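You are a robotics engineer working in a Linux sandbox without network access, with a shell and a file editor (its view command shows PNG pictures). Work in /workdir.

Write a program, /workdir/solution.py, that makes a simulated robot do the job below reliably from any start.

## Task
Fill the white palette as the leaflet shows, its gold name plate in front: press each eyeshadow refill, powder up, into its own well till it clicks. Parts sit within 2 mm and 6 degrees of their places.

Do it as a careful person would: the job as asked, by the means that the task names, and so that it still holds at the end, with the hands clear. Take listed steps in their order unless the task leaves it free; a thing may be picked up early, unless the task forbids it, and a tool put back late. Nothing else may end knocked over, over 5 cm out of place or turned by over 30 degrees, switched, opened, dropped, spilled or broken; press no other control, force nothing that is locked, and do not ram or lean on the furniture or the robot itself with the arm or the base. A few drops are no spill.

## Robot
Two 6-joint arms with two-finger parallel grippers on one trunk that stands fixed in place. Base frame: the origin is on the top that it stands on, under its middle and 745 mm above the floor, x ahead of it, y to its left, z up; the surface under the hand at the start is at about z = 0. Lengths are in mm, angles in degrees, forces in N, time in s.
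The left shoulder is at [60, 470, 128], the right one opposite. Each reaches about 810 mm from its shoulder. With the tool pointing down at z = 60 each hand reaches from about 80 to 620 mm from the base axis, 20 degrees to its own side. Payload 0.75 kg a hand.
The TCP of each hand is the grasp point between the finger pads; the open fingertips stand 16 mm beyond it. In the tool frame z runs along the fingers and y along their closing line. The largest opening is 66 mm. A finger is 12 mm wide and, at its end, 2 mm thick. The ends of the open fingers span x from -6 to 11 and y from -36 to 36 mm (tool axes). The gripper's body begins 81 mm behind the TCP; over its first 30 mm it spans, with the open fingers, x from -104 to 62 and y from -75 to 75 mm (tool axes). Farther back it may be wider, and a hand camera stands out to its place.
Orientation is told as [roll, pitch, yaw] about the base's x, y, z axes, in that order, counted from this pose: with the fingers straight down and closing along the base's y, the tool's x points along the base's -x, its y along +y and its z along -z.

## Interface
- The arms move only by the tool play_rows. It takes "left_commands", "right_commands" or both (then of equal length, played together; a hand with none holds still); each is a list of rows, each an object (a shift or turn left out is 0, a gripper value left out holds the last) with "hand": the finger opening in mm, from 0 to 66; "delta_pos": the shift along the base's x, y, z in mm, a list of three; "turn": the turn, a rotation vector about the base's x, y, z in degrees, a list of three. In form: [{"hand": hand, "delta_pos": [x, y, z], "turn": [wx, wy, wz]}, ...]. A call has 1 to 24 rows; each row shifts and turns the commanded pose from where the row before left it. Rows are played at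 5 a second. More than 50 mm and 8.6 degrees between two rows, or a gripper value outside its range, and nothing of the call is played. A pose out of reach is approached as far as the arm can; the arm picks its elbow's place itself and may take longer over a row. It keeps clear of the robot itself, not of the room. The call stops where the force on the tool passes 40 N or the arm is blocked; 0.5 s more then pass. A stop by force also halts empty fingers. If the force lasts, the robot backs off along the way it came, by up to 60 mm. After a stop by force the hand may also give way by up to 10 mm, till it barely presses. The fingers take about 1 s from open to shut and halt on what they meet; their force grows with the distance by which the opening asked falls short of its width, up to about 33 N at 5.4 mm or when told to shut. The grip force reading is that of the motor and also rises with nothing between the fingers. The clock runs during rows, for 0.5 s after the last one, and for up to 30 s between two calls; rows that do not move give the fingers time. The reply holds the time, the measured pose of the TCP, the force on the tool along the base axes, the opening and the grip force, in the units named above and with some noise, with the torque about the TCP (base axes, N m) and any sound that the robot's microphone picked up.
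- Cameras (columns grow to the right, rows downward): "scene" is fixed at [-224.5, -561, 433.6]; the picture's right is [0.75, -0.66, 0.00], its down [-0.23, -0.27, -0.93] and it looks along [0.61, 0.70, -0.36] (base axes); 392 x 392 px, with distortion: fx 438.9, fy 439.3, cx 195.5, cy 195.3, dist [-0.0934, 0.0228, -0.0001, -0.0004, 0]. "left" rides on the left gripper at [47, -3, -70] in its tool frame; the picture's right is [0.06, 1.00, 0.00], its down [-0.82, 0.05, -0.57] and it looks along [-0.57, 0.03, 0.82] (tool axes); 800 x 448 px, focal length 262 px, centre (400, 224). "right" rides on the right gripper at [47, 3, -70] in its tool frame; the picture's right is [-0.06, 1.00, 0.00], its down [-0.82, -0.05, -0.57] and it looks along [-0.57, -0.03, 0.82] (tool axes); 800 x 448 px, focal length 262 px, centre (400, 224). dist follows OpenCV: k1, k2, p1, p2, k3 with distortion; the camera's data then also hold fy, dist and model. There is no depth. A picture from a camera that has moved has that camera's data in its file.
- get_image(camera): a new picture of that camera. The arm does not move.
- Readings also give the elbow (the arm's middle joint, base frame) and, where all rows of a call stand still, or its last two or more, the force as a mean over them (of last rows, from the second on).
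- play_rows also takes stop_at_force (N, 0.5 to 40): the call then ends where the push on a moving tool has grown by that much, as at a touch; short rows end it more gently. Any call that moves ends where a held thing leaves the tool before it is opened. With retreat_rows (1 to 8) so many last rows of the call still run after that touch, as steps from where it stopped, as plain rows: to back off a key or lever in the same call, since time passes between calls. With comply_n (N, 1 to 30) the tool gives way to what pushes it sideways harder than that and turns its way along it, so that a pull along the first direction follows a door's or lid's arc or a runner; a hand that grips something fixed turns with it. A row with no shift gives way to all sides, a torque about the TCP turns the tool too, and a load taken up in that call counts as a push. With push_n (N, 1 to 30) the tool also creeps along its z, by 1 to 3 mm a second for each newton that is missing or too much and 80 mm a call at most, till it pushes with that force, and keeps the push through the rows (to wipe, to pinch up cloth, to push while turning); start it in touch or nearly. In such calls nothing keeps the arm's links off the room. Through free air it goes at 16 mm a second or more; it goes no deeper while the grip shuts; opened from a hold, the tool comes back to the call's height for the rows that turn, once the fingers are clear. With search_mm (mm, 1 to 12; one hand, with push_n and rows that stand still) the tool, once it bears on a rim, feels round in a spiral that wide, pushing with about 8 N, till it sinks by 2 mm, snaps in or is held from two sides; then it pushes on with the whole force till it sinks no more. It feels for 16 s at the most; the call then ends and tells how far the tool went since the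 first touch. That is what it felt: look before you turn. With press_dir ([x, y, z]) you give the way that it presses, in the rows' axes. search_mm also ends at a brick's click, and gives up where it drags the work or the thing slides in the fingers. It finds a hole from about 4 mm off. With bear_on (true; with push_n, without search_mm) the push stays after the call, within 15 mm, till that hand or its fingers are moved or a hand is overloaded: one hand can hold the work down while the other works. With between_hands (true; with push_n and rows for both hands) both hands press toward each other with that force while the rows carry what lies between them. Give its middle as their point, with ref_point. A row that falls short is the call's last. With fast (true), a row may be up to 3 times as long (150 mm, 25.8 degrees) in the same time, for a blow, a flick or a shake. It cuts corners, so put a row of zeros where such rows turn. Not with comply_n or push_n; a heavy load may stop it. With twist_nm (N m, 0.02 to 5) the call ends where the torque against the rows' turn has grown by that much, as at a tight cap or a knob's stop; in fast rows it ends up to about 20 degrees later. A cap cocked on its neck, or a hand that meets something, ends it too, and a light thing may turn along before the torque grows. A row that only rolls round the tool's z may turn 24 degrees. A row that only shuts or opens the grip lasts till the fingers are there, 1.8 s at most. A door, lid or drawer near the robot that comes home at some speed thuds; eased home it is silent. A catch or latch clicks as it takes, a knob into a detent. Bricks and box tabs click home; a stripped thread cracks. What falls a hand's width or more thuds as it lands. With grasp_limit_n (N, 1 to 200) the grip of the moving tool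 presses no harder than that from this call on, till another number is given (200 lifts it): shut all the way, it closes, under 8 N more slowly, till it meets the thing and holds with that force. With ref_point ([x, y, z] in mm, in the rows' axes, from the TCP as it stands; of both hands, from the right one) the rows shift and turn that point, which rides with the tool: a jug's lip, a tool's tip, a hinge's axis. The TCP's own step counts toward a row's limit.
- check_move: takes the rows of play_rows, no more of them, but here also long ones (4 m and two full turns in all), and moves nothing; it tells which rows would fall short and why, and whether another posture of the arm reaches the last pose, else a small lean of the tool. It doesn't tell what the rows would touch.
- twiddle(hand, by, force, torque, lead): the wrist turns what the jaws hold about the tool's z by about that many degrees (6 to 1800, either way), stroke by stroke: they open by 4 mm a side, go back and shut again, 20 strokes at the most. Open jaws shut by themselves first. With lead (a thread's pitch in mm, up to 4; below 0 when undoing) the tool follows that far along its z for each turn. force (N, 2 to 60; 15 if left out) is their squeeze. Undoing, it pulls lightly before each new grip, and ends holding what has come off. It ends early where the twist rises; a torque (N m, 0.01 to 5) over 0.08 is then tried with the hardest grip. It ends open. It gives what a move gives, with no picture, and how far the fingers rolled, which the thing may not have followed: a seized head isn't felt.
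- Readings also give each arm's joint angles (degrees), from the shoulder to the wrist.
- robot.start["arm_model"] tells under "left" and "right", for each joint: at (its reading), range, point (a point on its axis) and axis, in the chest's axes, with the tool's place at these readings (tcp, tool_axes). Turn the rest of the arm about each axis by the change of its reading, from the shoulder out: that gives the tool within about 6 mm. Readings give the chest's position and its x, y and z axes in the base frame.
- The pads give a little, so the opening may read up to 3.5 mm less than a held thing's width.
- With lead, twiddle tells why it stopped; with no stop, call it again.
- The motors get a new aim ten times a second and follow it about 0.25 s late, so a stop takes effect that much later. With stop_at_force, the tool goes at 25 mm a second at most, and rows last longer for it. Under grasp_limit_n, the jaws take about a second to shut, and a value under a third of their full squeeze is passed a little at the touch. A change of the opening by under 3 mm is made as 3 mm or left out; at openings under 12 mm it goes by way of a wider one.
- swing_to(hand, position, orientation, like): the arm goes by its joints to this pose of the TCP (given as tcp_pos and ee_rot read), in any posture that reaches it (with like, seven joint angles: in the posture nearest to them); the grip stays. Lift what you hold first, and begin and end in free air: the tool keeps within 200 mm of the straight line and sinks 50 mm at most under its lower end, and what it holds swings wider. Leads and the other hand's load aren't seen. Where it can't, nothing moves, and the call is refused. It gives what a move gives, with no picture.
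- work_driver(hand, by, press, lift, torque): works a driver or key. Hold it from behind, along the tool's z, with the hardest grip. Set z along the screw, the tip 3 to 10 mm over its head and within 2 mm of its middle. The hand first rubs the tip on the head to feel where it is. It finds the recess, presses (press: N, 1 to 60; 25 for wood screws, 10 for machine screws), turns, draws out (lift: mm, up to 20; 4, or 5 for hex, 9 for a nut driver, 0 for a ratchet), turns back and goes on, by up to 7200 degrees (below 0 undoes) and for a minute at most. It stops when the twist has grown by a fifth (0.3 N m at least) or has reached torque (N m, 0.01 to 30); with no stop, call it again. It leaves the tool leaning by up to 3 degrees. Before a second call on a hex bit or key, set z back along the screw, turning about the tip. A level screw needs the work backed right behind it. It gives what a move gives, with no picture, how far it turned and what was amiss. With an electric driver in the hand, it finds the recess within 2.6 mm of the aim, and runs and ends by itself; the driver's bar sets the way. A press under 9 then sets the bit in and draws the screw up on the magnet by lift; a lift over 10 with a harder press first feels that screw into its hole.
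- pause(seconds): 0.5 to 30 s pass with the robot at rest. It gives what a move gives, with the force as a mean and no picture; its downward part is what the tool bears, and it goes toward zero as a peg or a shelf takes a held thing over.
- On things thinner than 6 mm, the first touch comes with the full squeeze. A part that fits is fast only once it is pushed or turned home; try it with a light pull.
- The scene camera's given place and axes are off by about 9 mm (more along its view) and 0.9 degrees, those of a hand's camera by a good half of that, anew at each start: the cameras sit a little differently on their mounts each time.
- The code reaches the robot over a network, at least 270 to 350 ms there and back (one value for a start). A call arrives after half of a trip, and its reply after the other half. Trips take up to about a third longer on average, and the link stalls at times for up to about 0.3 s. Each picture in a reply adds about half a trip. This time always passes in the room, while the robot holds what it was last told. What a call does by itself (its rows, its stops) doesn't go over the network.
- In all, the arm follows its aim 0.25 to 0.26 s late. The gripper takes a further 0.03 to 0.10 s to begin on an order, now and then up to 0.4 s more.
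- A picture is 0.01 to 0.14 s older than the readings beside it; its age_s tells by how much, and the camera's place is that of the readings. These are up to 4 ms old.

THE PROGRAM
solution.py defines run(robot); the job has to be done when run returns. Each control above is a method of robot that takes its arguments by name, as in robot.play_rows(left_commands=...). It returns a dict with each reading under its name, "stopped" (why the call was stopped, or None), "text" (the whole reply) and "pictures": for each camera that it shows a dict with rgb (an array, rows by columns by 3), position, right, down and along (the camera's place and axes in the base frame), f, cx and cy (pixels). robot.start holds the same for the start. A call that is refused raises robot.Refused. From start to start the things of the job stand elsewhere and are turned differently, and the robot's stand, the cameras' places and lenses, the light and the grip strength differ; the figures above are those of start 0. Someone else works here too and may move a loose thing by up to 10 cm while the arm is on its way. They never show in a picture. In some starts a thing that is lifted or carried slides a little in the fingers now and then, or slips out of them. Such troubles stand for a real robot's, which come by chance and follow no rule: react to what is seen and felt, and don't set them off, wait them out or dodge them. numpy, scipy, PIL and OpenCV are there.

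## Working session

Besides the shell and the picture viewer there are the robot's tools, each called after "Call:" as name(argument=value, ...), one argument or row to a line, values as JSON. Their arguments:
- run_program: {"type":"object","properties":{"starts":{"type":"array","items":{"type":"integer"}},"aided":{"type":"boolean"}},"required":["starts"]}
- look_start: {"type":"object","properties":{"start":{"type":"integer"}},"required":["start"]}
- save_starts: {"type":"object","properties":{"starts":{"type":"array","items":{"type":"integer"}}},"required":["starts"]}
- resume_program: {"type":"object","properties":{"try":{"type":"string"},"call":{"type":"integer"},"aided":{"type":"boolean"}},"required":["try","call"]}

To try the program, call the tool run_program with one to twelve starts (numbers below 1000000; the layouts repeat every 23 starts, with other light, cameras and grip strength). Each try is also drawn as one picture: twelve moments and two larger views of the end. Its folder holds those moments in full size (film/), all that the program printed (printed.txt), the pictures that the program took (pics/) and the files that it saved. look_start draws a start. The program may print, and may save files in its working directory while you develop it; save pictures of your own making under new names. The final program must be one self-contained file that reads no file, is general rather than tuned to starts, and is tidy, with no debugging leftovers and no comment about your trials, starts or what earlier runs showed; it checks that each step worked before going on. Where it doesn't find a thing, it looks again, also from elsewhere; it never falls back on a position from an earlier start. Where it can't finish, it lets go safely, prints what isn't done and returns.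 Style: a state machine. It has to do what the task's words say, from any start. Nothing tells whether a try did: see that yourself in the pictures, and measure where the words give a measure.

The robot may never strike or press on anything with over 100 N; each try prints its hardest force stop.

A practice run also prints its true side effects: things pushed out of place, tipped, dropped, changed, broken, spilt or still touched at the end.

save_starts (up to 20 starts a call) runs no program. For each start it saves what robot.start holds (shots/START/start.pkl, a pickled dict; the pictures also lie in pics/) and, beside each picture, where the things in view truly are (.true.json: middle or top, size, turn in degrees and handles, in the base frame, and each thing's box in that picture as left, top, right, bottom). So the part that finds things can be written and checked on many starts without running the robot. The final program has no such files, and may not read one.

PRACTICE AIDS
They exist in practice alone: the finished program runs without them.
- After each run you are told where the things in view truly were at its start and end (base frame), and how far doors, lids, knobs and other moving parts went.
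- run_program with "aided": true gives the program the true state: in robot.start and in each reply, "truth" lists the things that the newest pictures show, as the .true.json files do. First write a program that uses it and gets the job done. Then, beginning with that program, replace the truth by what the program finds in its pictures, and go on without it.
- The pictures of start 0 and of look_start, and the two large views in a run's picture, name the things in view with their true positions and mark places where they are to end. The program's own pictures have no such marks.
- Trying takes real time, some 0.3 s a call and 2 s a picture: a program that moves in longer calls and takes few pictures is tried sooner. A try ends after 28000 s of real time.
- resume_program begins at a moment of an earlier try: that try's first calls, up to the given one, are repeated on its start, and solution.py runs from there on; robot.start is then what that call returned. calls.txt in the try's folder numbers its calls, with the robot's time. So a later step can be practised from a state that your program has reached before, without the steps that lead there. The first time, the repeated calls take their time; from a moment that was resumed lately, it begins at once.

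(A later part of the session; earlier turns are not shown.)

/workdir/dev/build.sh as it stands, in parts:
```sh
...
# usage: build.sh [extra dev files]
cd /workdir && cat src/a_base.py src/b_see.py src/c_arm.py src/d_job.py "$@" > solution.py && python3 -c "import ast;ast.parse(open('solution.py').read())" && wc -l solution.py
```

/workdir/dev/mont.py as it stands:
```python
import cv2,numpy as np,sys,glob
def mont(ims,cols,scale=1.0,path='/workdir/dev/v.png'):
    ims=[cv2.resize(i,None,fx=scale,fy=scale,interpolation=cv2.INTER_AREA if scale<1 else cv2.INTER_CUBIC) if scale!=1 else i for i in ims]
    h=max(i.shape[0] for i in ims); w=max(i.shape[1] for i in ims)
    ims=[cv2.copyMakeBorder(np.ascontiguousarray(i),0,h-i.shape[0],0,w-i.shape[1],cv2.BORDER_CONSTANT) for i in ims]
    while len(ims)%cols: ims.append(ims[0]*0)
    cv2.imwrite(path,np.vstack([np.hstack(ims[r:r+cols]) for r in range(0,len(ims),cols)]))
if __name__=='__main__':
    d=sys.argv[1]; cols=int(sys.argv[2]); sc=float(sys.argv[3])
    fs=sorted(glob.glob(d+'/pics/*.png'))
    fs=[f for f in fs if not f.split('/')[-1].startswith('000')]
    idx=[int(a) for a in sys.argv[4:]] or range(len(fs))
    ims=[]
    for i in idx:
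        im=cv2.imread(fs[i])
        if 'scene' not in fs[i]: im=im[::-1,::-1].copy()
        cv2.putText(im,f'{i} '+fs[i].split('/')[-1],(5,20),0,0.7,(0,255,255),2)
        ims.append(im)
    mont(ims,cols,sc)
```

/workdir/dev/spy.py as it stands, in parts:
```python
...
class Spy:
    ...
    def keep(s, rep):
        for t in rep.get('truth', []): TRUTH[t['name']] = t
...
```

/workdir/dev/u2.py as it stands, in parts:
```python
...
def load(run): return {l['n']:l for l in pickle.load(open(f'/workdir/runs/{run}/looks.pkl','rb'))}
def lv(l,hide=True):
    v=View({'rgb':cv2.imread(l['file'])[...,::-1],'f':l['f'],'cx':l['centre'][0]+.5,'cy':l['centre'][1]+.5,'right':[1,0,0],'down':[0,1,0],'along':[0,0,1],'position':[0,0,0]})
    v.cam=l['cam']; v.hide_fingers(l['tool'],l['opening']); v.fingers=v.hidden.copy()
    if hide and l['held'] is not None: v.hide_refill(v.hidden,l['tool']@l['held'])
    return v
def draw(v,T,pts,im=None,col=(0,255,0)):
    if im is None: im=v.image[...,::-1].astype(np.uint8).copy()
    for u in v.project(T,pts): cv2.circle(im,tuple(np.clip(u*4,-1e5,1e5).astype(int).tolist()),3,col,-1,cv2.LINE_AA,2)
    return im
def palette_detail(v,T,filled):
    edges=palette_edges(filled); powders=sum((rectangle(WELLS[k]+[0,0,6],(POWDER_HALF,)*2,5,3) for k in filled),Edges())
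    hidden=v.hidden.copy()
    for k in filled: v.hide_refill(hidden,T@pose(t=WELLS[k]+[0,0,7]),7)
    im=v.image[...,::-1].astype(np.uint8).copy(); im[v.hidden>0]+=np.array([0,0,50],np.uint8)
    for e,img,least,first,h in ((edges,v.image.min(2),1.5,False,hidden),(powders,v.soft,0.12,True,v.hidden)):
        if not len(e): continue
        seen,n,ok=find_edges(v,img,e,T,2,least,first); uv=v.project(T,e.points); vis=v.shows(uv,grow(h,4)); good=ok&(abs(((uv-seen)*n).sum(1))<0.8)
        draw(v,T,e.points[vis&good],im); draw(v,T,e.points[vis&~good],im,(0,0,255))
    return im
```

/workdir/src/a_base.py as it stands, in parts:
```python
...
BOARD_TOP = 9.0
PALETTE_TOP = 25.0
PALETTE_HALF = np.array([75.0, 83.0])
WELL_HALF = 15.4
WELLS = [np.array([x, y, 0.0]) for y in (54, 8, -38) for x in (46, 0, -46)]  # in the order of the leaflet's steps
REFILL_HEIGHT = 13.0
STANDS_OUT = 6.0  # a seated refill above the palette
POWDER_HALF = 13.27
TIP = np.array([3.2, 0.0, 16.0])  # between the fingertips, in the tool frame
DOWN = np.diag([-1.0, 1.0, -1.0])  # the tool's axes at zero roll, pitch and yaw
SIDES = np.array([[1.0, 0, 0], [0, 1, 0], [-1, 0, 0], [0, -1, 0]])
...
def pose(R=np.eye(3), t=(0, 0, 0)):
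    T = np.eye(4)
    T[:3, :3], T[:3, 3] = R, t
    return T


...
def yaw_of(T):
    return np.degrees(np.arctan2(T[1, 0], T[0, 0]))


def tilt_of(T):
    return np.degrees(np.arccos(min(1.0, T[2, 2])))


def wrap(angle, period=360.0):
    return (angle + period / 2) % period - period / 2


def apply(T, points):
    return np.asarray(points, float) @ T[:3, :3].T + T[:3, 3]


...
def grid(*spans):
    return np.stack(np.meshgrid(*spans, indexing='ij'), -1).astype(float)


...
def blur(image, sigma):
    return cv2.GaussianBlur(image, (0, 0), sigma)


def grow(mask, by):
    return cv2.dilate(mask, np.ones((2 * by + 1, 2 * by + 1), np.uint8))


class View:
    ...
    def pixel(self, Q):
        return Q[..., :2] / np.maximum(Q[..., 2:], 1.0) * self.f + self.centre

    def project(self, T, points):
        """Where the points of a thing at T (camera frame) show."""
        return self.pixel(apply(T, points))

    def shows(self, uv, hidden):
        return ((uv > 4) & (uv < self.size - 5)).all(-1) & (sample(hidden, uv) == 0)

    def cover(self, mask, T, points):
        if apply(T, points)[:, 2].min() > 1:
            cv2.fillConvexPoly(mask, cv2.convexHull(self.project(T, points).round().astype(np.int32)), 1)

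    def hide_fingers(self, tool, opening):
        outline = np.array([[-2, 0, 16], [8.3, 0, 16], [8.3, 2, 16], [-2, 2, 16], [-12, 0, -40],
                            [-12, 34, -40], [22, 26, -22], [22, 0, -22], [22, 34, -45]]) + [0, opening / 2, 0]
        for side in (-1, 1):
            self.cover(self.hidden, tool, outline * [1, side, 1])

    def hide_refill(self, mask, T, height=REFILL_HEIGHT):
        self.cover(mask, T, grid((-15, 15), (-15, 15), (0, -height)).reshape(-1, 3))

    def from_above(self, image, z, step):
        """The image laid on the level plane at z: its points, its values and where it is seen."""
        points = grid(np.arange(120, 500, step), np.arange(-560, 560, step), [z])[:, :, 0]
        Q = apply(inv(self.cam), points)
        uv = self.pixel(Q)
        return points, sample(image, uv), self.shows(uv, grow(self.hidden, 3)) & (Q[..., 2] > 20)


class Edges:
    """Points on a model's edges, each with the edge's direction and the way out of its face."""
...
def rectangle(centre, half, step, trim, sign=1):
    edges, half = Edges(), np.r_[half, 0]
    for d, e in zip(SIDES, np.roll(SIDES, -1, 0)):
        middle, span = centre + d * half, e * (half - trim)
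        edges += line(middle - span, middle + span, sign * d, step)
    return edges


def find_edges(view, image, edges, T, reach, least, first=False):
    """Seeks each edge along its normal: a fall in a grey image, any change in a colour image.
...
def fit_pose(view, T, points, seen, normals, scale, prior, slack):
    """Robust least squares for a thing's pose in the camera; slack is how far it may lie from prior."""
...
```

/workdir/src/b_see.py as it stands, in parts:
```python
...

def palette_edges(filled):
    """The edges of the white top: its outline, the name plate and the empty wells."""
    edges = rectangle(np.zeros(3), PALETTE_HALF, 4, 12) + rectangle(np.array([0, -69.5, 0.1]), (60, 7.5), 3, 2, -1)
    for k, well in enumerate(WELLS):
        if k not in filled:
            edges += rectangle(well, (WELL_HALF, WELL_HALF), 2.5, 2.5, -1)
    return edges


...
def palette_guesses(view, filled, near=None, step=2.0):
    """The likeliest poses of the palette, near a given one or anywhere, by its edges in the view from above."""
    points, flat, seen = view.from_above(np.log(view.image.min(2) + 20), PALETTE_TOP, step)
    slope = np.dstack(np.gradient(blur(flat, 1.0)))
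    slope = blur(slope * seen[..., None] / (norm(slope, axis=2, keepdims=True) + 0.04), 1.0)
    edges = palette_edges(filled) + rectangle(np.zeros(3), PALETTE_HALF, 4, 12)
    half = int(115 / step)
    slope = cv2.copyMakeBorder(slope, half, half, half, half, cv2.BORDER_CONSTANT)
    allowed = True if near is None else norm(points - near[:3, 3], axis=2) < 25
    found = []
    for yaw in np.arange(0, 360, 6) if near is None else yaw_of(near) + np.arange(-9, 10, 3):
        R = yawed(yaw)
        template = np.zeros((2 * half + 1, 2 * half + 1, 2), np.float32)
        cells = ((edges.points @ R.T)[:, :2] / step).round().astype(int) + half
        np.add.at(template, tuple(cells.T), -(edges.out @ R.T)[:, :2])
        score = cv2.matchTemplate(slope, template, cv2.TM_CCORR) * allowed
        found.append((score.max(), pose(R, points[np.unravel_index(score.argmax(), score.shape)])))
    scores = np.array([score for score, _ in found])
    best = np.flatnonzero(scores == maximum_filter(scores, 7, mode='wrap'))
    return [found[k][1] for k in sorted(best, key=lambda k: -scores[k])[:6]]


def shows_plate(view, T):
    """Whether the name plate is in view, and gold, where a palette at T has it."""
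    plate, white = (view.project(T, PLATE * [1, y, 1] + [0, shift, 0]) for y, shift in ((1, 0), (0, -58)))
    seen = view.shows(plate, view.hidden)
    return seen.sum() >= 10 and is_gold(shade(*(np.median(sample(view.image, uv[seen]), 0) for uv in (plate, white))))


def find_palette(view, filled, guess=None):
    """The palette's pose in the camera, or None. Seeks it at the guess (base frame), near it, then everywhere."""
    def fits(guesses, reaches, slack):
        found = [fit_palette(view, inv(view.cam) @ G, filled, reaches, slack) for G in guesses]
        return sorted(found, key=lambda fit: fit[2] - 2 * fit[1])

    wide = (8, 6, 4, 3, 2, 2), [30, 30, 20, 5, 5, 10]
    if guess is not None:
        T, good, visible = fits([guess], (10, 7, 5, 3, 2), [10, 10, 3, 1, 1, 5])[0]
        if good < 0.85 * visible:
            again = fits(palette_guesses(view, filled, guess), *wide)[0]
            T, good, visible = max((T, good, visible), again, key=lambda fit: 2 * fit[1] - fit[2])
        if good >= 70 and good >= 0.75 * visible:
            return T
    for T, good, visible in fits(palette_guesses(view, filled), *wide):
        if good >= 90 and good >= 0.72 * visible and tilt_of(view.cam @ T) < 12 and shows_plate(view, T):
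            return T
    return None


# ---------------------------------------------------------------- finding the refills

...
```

View /workdir/dev/v.png

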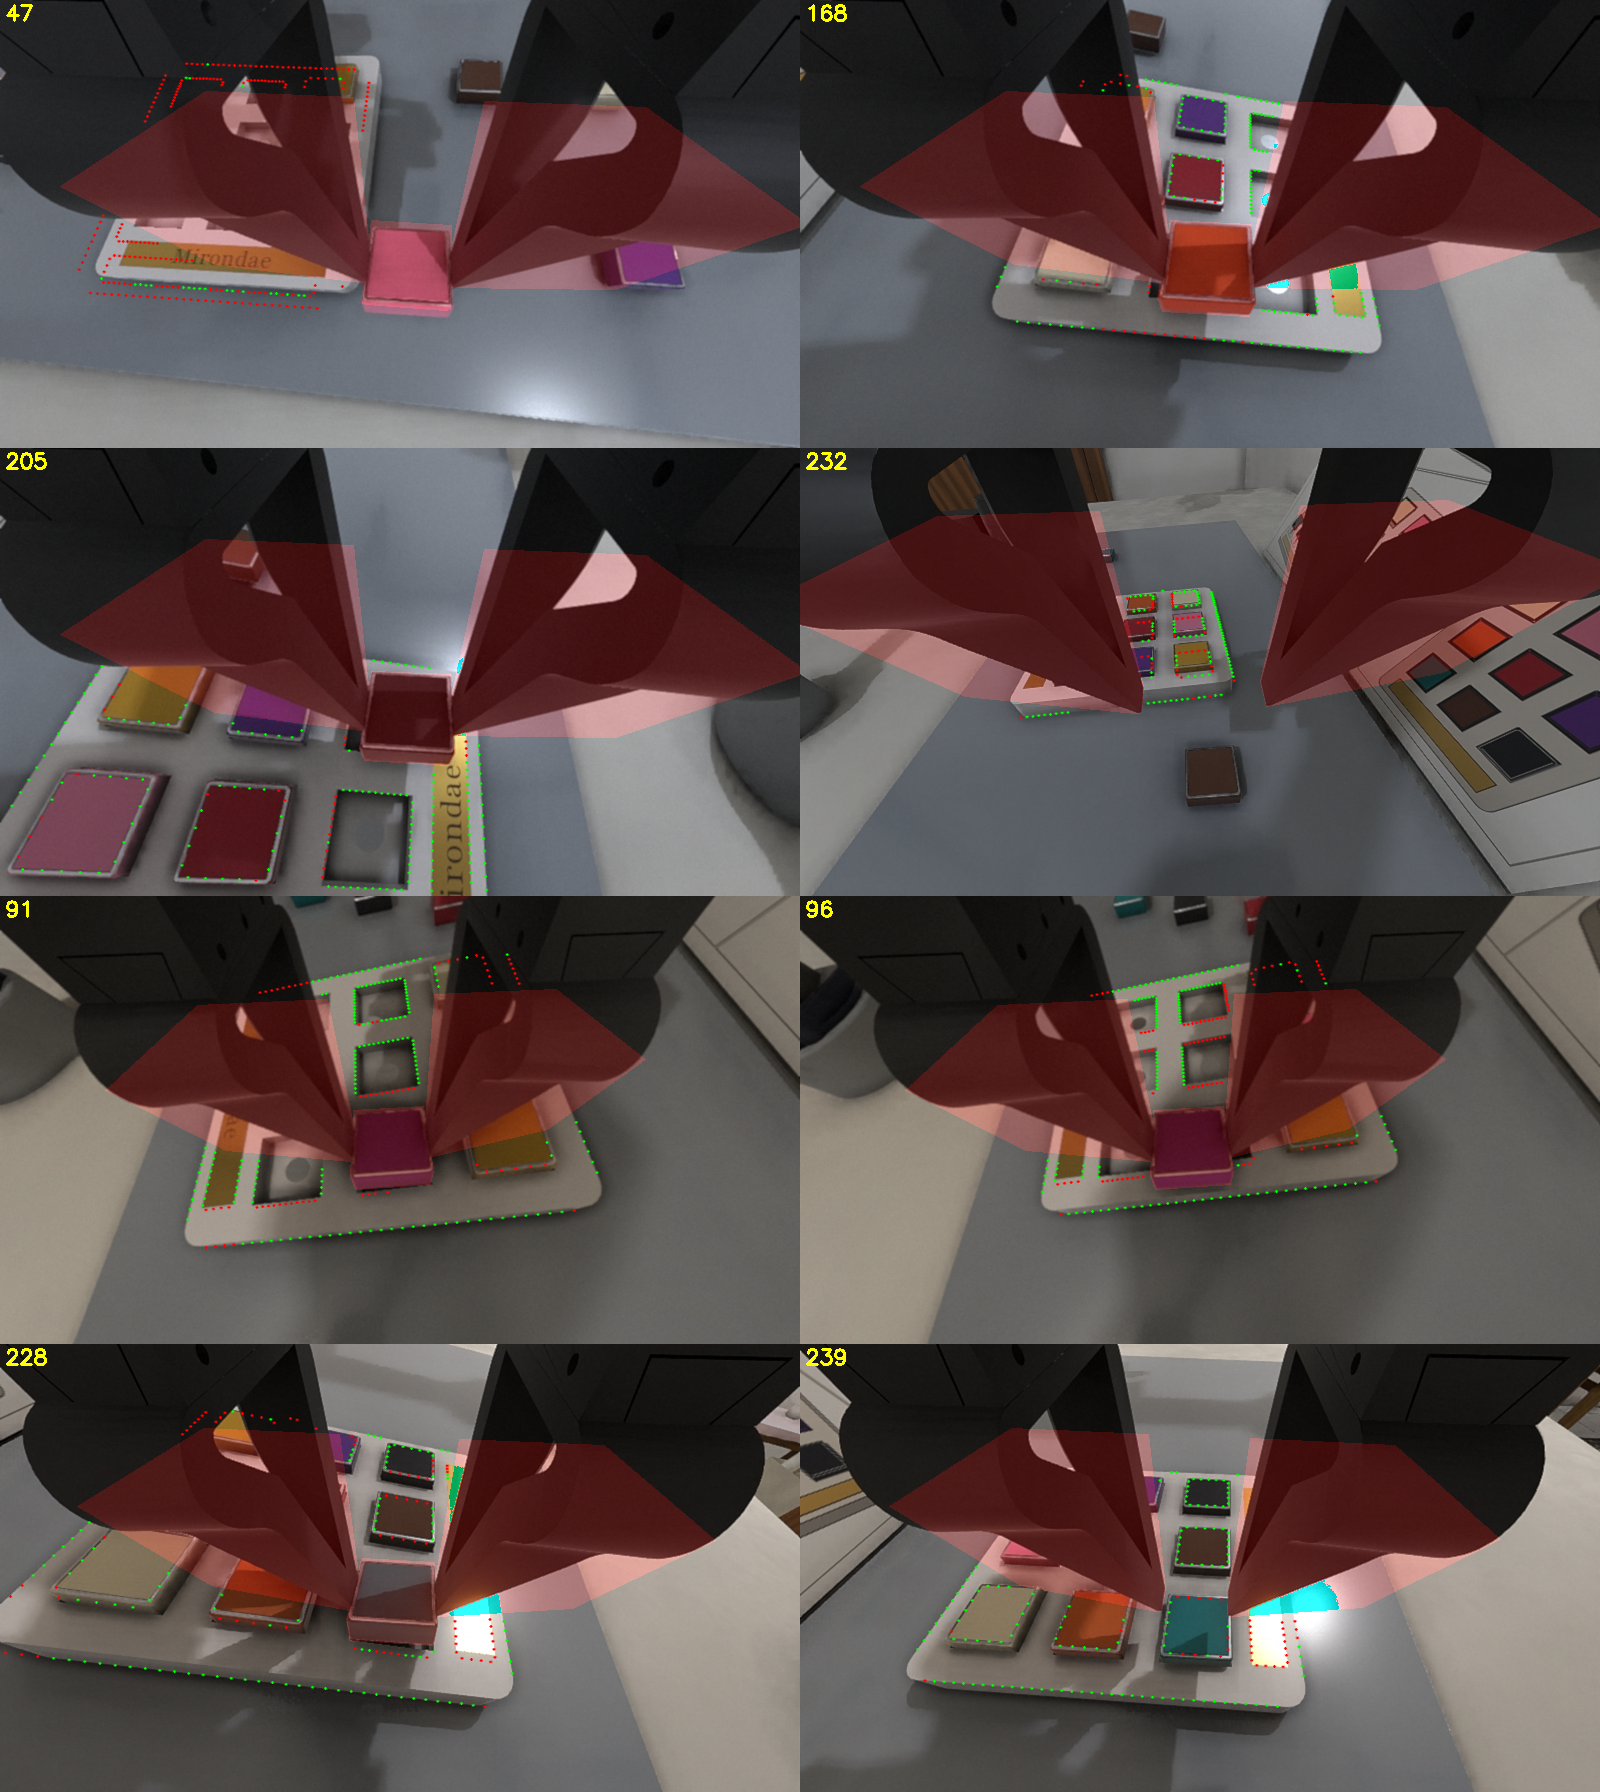

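```bash
cd /workdir/dev && cat > fing.py <<'E'
from u2 import *
from scipy.optimize import minimize
G={}
for run in ('020_start8','020_start2'):
    for n,l in load(run).items():
        if l['held'] is not None or 27<l['opening']<34: o=29
        else: o=round(l['opening'])
        key=(run,l['file'].split('_')[-1][0],o); G.setdefault(key,[]).append(l)
D=[]; ims=[]
for key,ls in sorted(G.items()):
    if len(ls)<4: continue
    st=np.array([cv2.imread(l['file']).max(2) for l in ls]); m=np.percentile(st,85,axis=0)
    mask=cv2.morphologyEx((m<66).astype(np.uint8),cv2.MORPH_OPEN,np.ones((5,5),np.uint8))
    v=lv(ls[-1],False); D.append((key,v,ls[-1]['tool'],ls[-1]['opening'],mask)); print(key,len(ls),v.f)
pickle.dump([(k,v.f,v.centre,t,o,m) for k,v,t,o,m in D],open('fing.pkl','wb'))
mont([(d[4][::-1,::-1,None]*np.array([120,120,120],np.uint8)+d[1].hidden[::-1,::-1,None]*np.array([0,0,120],np.uint8)) for d in D],3,.6)
E
python3 fing.py
```

```text
('020_start2', 'l', 29) 11 261.8
('020_start2', 'l', 44) 4 261.8
('020_start2', 'l', 66) 4 261.8
('020_start2', 'r', 25) 8 261.8
('020_start2', 'r', 29) 34 261.8
('020_start2', 'r', 44) 15 261.8
('020_start2', 'r', 66) 4 261.8
('020_start8', 'l', 25) 7 261.8
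('020_start8', 'l', 29) 24 261.8
('020_start8', 'l', 44) 14 261.8
('020_start8', 'l', 66) 5 261.8
('020_start8', 'r', 29) 12 261.8
('020_start8', 'r', 44) 9 261.8
('020_start8', 'r', 66) 7 261.8
```

View /workdir/dev/v.png

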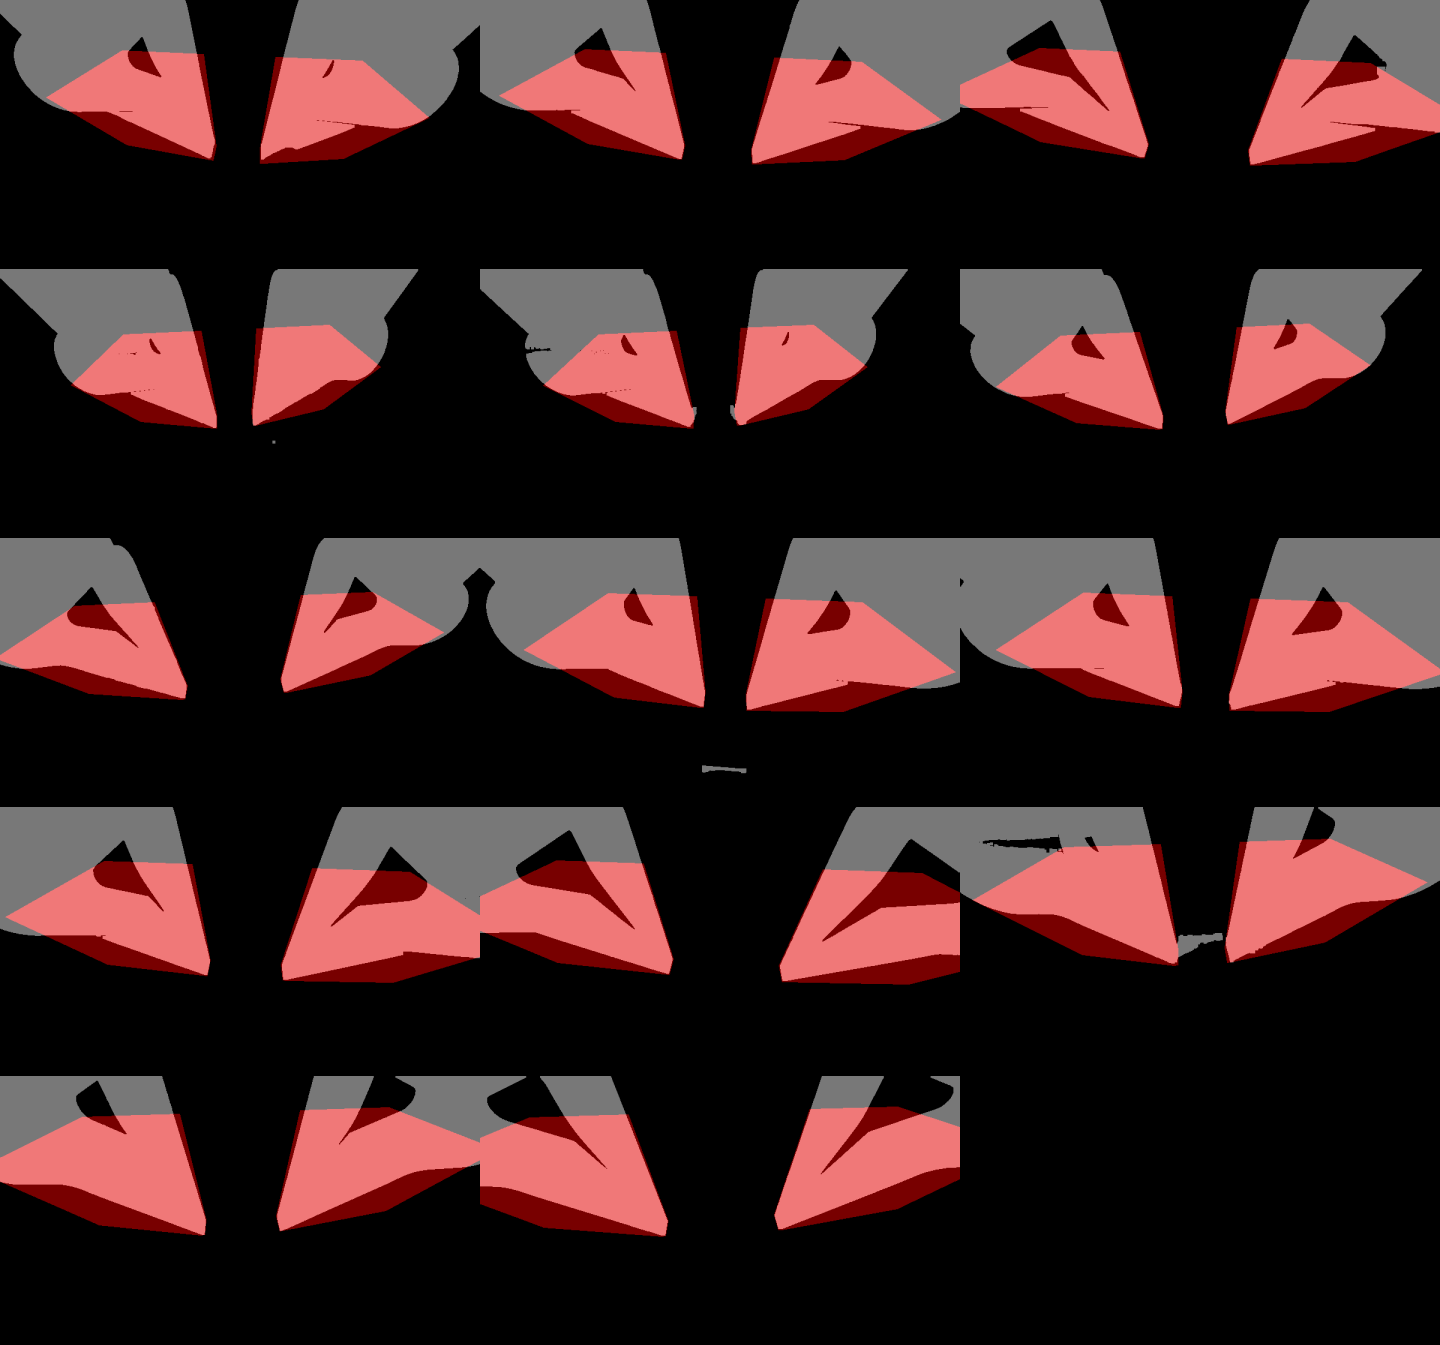

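```bash
cd /workdir/dev && cat > fing2.py <<'E'
from u2 import *
from scipy.ndimage import binary_fill_holes
D=pickle.load(open('fing.pkl','rb')); S=2
E=[]
for k,f,c,t,o,m in D:
    m=cv2.morphologyEx(cv2.copyMakeBorder(m,0,30,30,30,cv2.BORDER_REPLICATE),cv2.MORPH_CLOSE,np.ones((13,13),np.uint8)); m[-1]=1
    m2=m.copy(); m2[-1]=0; m2[:, [0,-1]]=m2[:, [1,-2]]
    n,lab=cv2.connectedComponents(1-m,connectivity=4); keep=np.ones(m.shape,bool)
    keep[lab==lab[2,400]]=False; keep[lab==lab[440,430]]=False
    for x in (0,-1):
        if m[440,x]==0: keep[lab==lab[440,x]]=False
    m=keep[:-30,30:-30]; m[:100]=False
    E.append((f,c,t,30 if k[2]==29 else o,m[::S,::S]))
def render(P,f,c,t,o,shape):
    im=np.zeros(shape,np.uint8)
    for s in (-1,1):
        Q=apply(t,(P+[0,o/2,0])*[1,s,1]); uv=(Q[:,:2]/np.maximum(Q[:,2:],1)*f+c)/S
        cv2.fillPoly(im,[(uv*8).round().astype(np.int32)],1,8,3)
    return im>0
def cost(P):
    z=0
    for f,c,t,o,m in E:
        r=render(P,f,c,t,o,m.shape); w=np.ones((len(m),1)); w[160:]=.3
        z+=((3*(m&~r)+(r&~m))*w).sum()
    return z
P=np.array([[-2,0,16],[8.3,0,16],[8.3,2,16],[18,22,-25],[22,38,-42],[22,48,-52],[10,60,-70],[-12,0,-75],[-12,0,-40]],float)
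rng=np.random.default_rng(0); best=cost(P)
for it in range(9000):
    Q=P.copy(); i=rng.integers(3,len(P)); Q[i]+=np.round(rng.normal(size=3)*rng.choice([.7,2,5])); c=cost(Q)
    if c<best: best,P=c,Q
print(best,P.tolist())
mont([np.dstack([m*120,m*120,m*120+render(P,f,c,t,o,m.shape)*120]).astype(np.uint8)[::-1,::-1] for f,c,t,o,m in E],4,1)
E
time python3 fing2.py
```

```text
11167.599999999999 [[-2.0, 0.0, 16.0], [8.3, 0.0, 16.0], [8.3, 2.0, 16.0], [20.0, 21.0, -37.0], [28.0, 27.0, -47.0], [24.0, 21.0, -67.0], [1.0, 47.0, -66.0], [-35.0, 9.0, -68.0], [-20.0, 5.0, -45.0]]
real	0m47.287s
user	0m47.402s
sys	0m0.064s
```

View /workdir/dev/v.png

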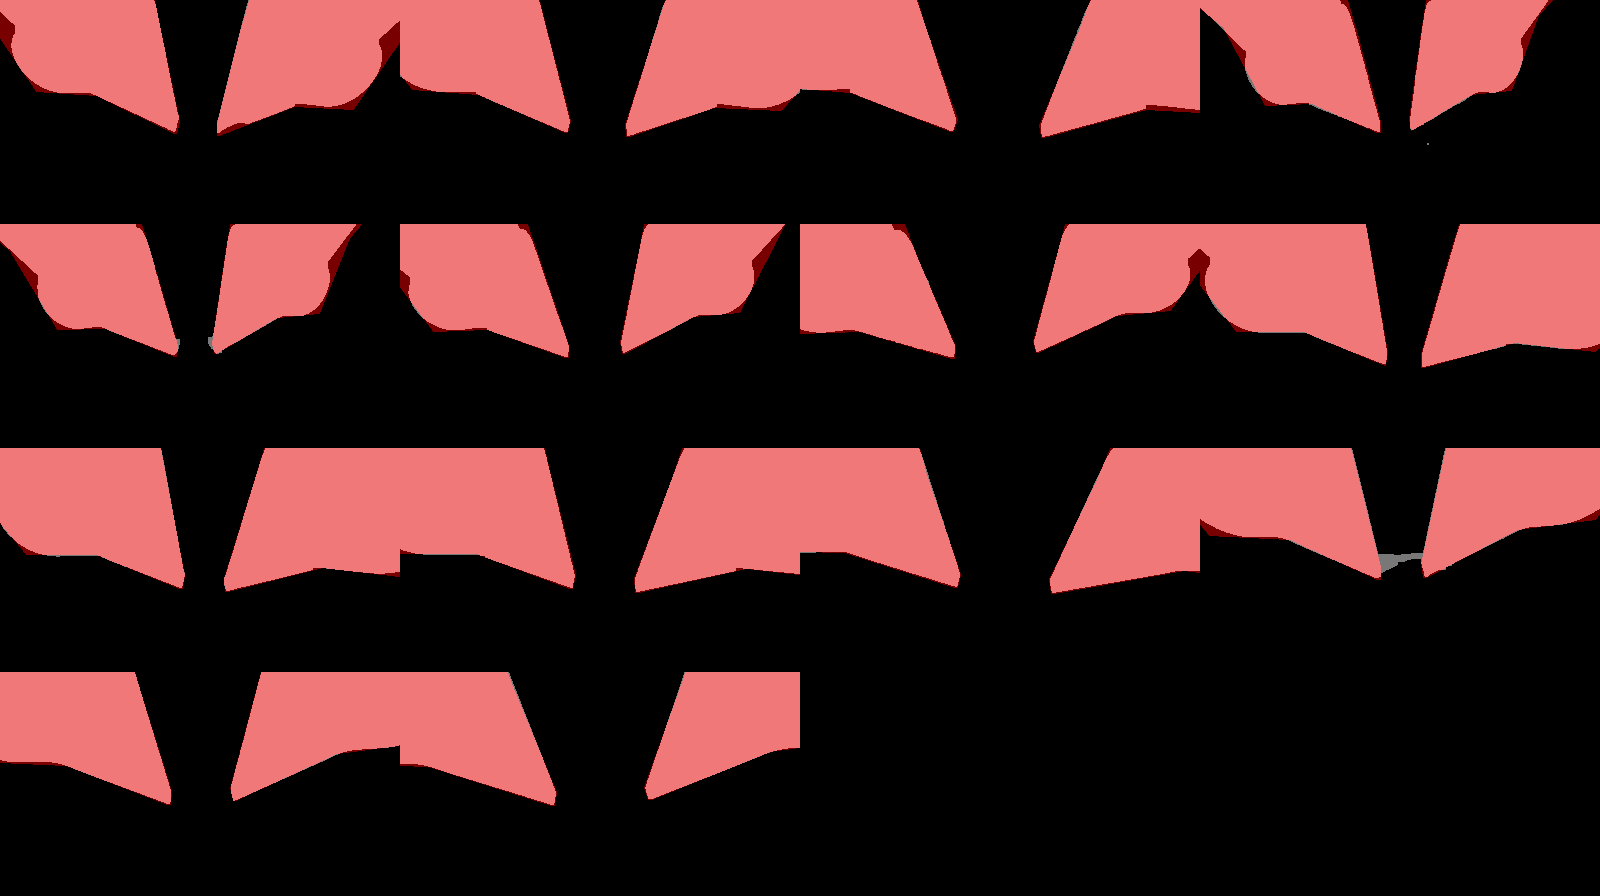

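```bash
cd /workdir && python3 - <<'E'
s=open('src/a_base.py').read()
a=s.index("    def cover(self, mask, T, points):"); b=s.index("    def from_above(")
s=s[:a]+'''    def hide_fingers(self, tool, opening):
        for side in (-1, 1):
            outline = self.project(tool, (FINGER + [0, opening / 2, 0]) * [1, side, 1])
            cv2.fillPoly(self.hidden, [outline.round().astype(np.int32)], 1)

    def hide_refill(self, mask, T, height=REFILL_HEIGHT):
        corners = apply(T, grid((-15, 15), (-15, 15), (0, -height)).reshape(-1, 3))
        if corners[:, 2].min() > 1:
            cv2.fillConvexPoly(mask, cv2.convexHull(self.pixel(corners).round().astype(np.int32)), 1)

'''+s[b:]
s=s.replace('''DOWN = np.diag''','''FINGER = np.array([[-2, 0, 16], [8.3, 0, 16], [8.3, 2, 16], [20, 21, -37], [28, 27, -47], [24, 21, -67],
                   [1, 47, -66], [-35, 9, -68], [-20, 5, -45]])  # its outline as the hand's camera sees it
DOWN = np.diag''')
open('src/a_base.py','w').write(s)
s=open('src/b_see.py').read()
a=s.index("def palette_edges("); b=s.index("def shows_plate(")
s=s[:a]+'''OUTLINE = rectangle(np.zeros(3), PALETTE_HALF, 4, 12)
PLATE_RIM = rectangle(np.array([0, -69.5, 0.1]), (60, 7.5), 3, 2, -1)


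def well_rims(wells):
    return sum((rectangle(WELLS[k], (WELL_HALF, WELL_HALF), 2.5, 2.5, -1) for k in wells), Edges())


def fit_palette(view, T, filled, empty, reaches, slack):
    """Refines the palette's pose in the camera.

    Returns it, how many more edge points fit than miss, and the share that fits in the worse of its two directions.
    """
    prior, grey = T, view.image.min(2)
    white = OUTLINE + well_rims(empty)
    facing = np.sum((inv(T)[:3, 3] - OUTLINE.points) * OUTLINE.out, 1) > 0
    white.points[:len(OUTLINE), 2] -= facing * (PALETTE_TOP - BOARD_TOP)  # a side that faces the camera ends at its foot
    tinted = sum((rectangle(WELLS[k] + [0, 0, STANDS_OUT], (POWDER_HALF, POWDER_HALF), 4, 3) for k in filled), PLATE_RIM)
    edges = white + tinted
    for reach in reaches:
        hidden = view.hidden.copy()
        for k in filled:
            view.hide_refill(hidden, T @ pose(t=WELLS[k] + [0, 0, STANDS_OUT + 1]), STANDS_OUT + 1)
        found = find_edges(view, grey, white, T, reach, 1.5), find_edges(view, view.soft, tinted, T, reach, 0.12, True)
        seen, n, ok = (np.concatenate(a) for a in zip(*found))
        visible = np.r_[view.shows(view.project(T, white.points), grow(hidden, 4)),
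                        view.shows(view.project(T, tinted.points), grow(view.hidden, 4))] & (apply(T, edges.points)[:, 2] > 20)
        ok &= visible
        T, miss = fit_pose(view, T, edges.points[ok], seen[ok], n[ok], max(0.7, reach / 2.5), prior, slack)
    good = np.zeros(len(edges), bool)
    good[ok] = miss < 1.0
    ways = abs(edges.out[:, :2]).T > 0.5
    return T, 2 * good.sum() - visible.sum(), min(good[way].sum() / max(30, visible[way].sum()) for way in ways)


def palette_guesses(view, empty, near=None, step=2.0):
    """The likeliest poses of the palette, near a given one or anywhere, by its edges in the view from above."""
    points, flat, seen = view.from_above(np.log(view.image.min(2) + 20), PALETTE_TOP, step)
    slope = np.dstack(np.gradient(blur(flat, 1.0)))
    slope = blur(slope * seen[..., None] / (norm(slope, axis=2, keepdims=True) + 0.04), 1.0)
    edges = OUTLINE + OUTLINE + PLATE_RIM + well_rims(empty)
'''+s[s.index("    half = int(115 / step)"):]
a=s.index("def find_palette("); b=s.index("# ---------------------------------------------------------------- finding the refills")
s=s[:a]+'''def find_palette(view, filled, empty, guess=None):
    """The palette's pose in the camera, or None. Seeks it at the guess (base frame), near it, then everywhere."""
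    def fits(guesses, reaches=(8, 6, 4, 3, 2, 2), slack=(30, 30, 20, 5, 5, 10)):
        return [fit_palette(view, inv(view.cam) @ G, filled, empty, reaches, slack) for G in guesses]

    def right_way_round(T):
        return guess is not None and abs(wrap(yaw_of(view.cam @ T) - yaw_of(guess))) < 35 or shows_plate(view, T)

    searches = [lambda: fits(palette_guesses(view, empty))]
    if guess is not None:
        searches[:0] = [lambda: fits([guess], (10, 7, 5, 3, 2), (10, 10, 3, 1, 1, 5)),
                        lambda: fits(palette_guesses(view, empty, guess))]
    found = []
    for search in searches:
        found += [(T, score, share) for T, score, share in search() if tilt_of(view.cam @ T) < 10 and right_way_round(T)]
        T, score, share = max(found, key=lambda fit: fit[1], default=(None, 0, 0))
        if score > 70 and share > 0.8:
            break
    return T if score > 60 and share > 0.66 else None


'''+s[b:]
open('src/b_see.py','w').write(s)
E
cd dev; python3 - <<'E'
s=open('u2.py').read()
s=s[:s.index("def palette_detail")]+'''
def palette_detail(v,T,filled,empty):
    white=OUTLINE+well_rims(empty); facing=np.sum((inv(T)[:3,3]-OUTLINE.points)*OUTLINE.out,1)>0; white.points[:len(OUTLINE),2]-=facing*16
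    powders=sum((rectangle(WELLS[k]+[0,0,6],(POWDER_HALF,)*2,4,3) for k in filled),PLATE_RIM)
    hidden=v.hidden.copy()
    for k in filled: v.hide_refill(hidden,T@pose(t=WELLS[k]+[0,0,7]),7)
    im=v.image[...,::-1].astype(np.uint8).copy()
    for e,img,least,first,h in ((white,v.image.min(2),1.5,False,hidden),(powders,v.soft,0.12,True,v.hidden)):
        seen,n,ok=find_edges(v,img,e,T,2,least,first); uv=v.project(T,e.points); vis=v.shows(uv,grow(h,4)); good=ok&(abs(((uv-seen)*n).sum(1))<1)
        draw(v,T,e.points[vis&good],im); draw(v,T,e.points[vis&~good],im,(0,0,255))
    return im
def label(im,t):
    im=im[::-1,::-1].copy(); cv2.putText(im,str(t),(5,20),0,.7,(0,255,255),2); return im
def wells_of(l):
    f=set(l['filled']); e=set(range(9))-f
    if l['held'] is None: e-={l['k']}
    return f,e
'''
open('u2.py','w').write(s)
E
cat > t11.py <<'E'
from u2 import *
ims=[]; S=[]
for run in sys.argv[1:]:
  for n,l in load(run).items():
    if l['palette'] is None or l['state']=='measure': continue
    v=lv(l); f,e=wells_of(l); F=find_palette(v,f,e,l['palette'])
    T,sc,sh=fit_palette(v,inv(v.cam)@l['palette'] if F is None else F,f,e,(10,7,5,3,2) if F is None else (3,2),[10,10,3,1,1,5])
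    t=l['truth']['white refill palette']; P=v.cam@T
    if F is not None: S.append([sc,sh,norm(P[:2,3]-t['centre'][:2]),abs(wrap(yaw_of(P)-t['yaw'])),tilt_of(P),abs(P[2,3]-25)])
    if F is None or sh<0.8:
        print(run,n,l['state'],l['k'],F is not None,sc,'%.2f'%sh)
        if F is not None or l['state'] not in('locate','survey'): ims.append(label(palette_detail(v,T,f,e),n))
print(len(S)); print(np.percentile(S,[0,5,50,95,100],axis=0))
if ims: mont(ims[:8],2,1)
E
python3 t11.py 020_start8 020_start2
```

```text
020_start8 55 locate 1 False 67 0.33
020_start8 79 locate 2 False 6 0.17
020_start8 84 survey 2 True 148 0.79
020_start8 89 locate 2 False 0 0.00
020_start8 157 locate 5 False -29 0.15
020_start8 189 press 5 True 154 0.80
020_start8 194 locate 6 False 16 0.47
020_start8 216 locate 6 False -1 0.03
020_start8 218 survey 6 False -9 0.40
020_start8 220 survey 6 False 138 0.47
020_start8 223 survey 6 False 0 0.00
020_start2 33 locate 1 False -4 0.00
020_start2 55 locate 2 True 67 0.68
020_start2 114 locate 4 False 0 0.00
020_start2 139 locate 5 False 87 0.62
020_start2 169 locate 6 False 0 0.00
020_start2 191 locate 7 True 82 0.79
020_start2 214 locate 8 False -37 0.40
020_start2 241 survey 8 True 240 0.75
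112
[[ 67.     0.68   4.46   0.03   0.03   0.  ]
 [139.9    0.81   5.43   0.38   0.05   0.04]
 [238.     0.94   8.75   3.09   0.43   0.73]
 [388.6    0.99  13.48   4.45   1.62   3.45]
 [518.     1.    21.23   4.88   3.64   8.78]]
```

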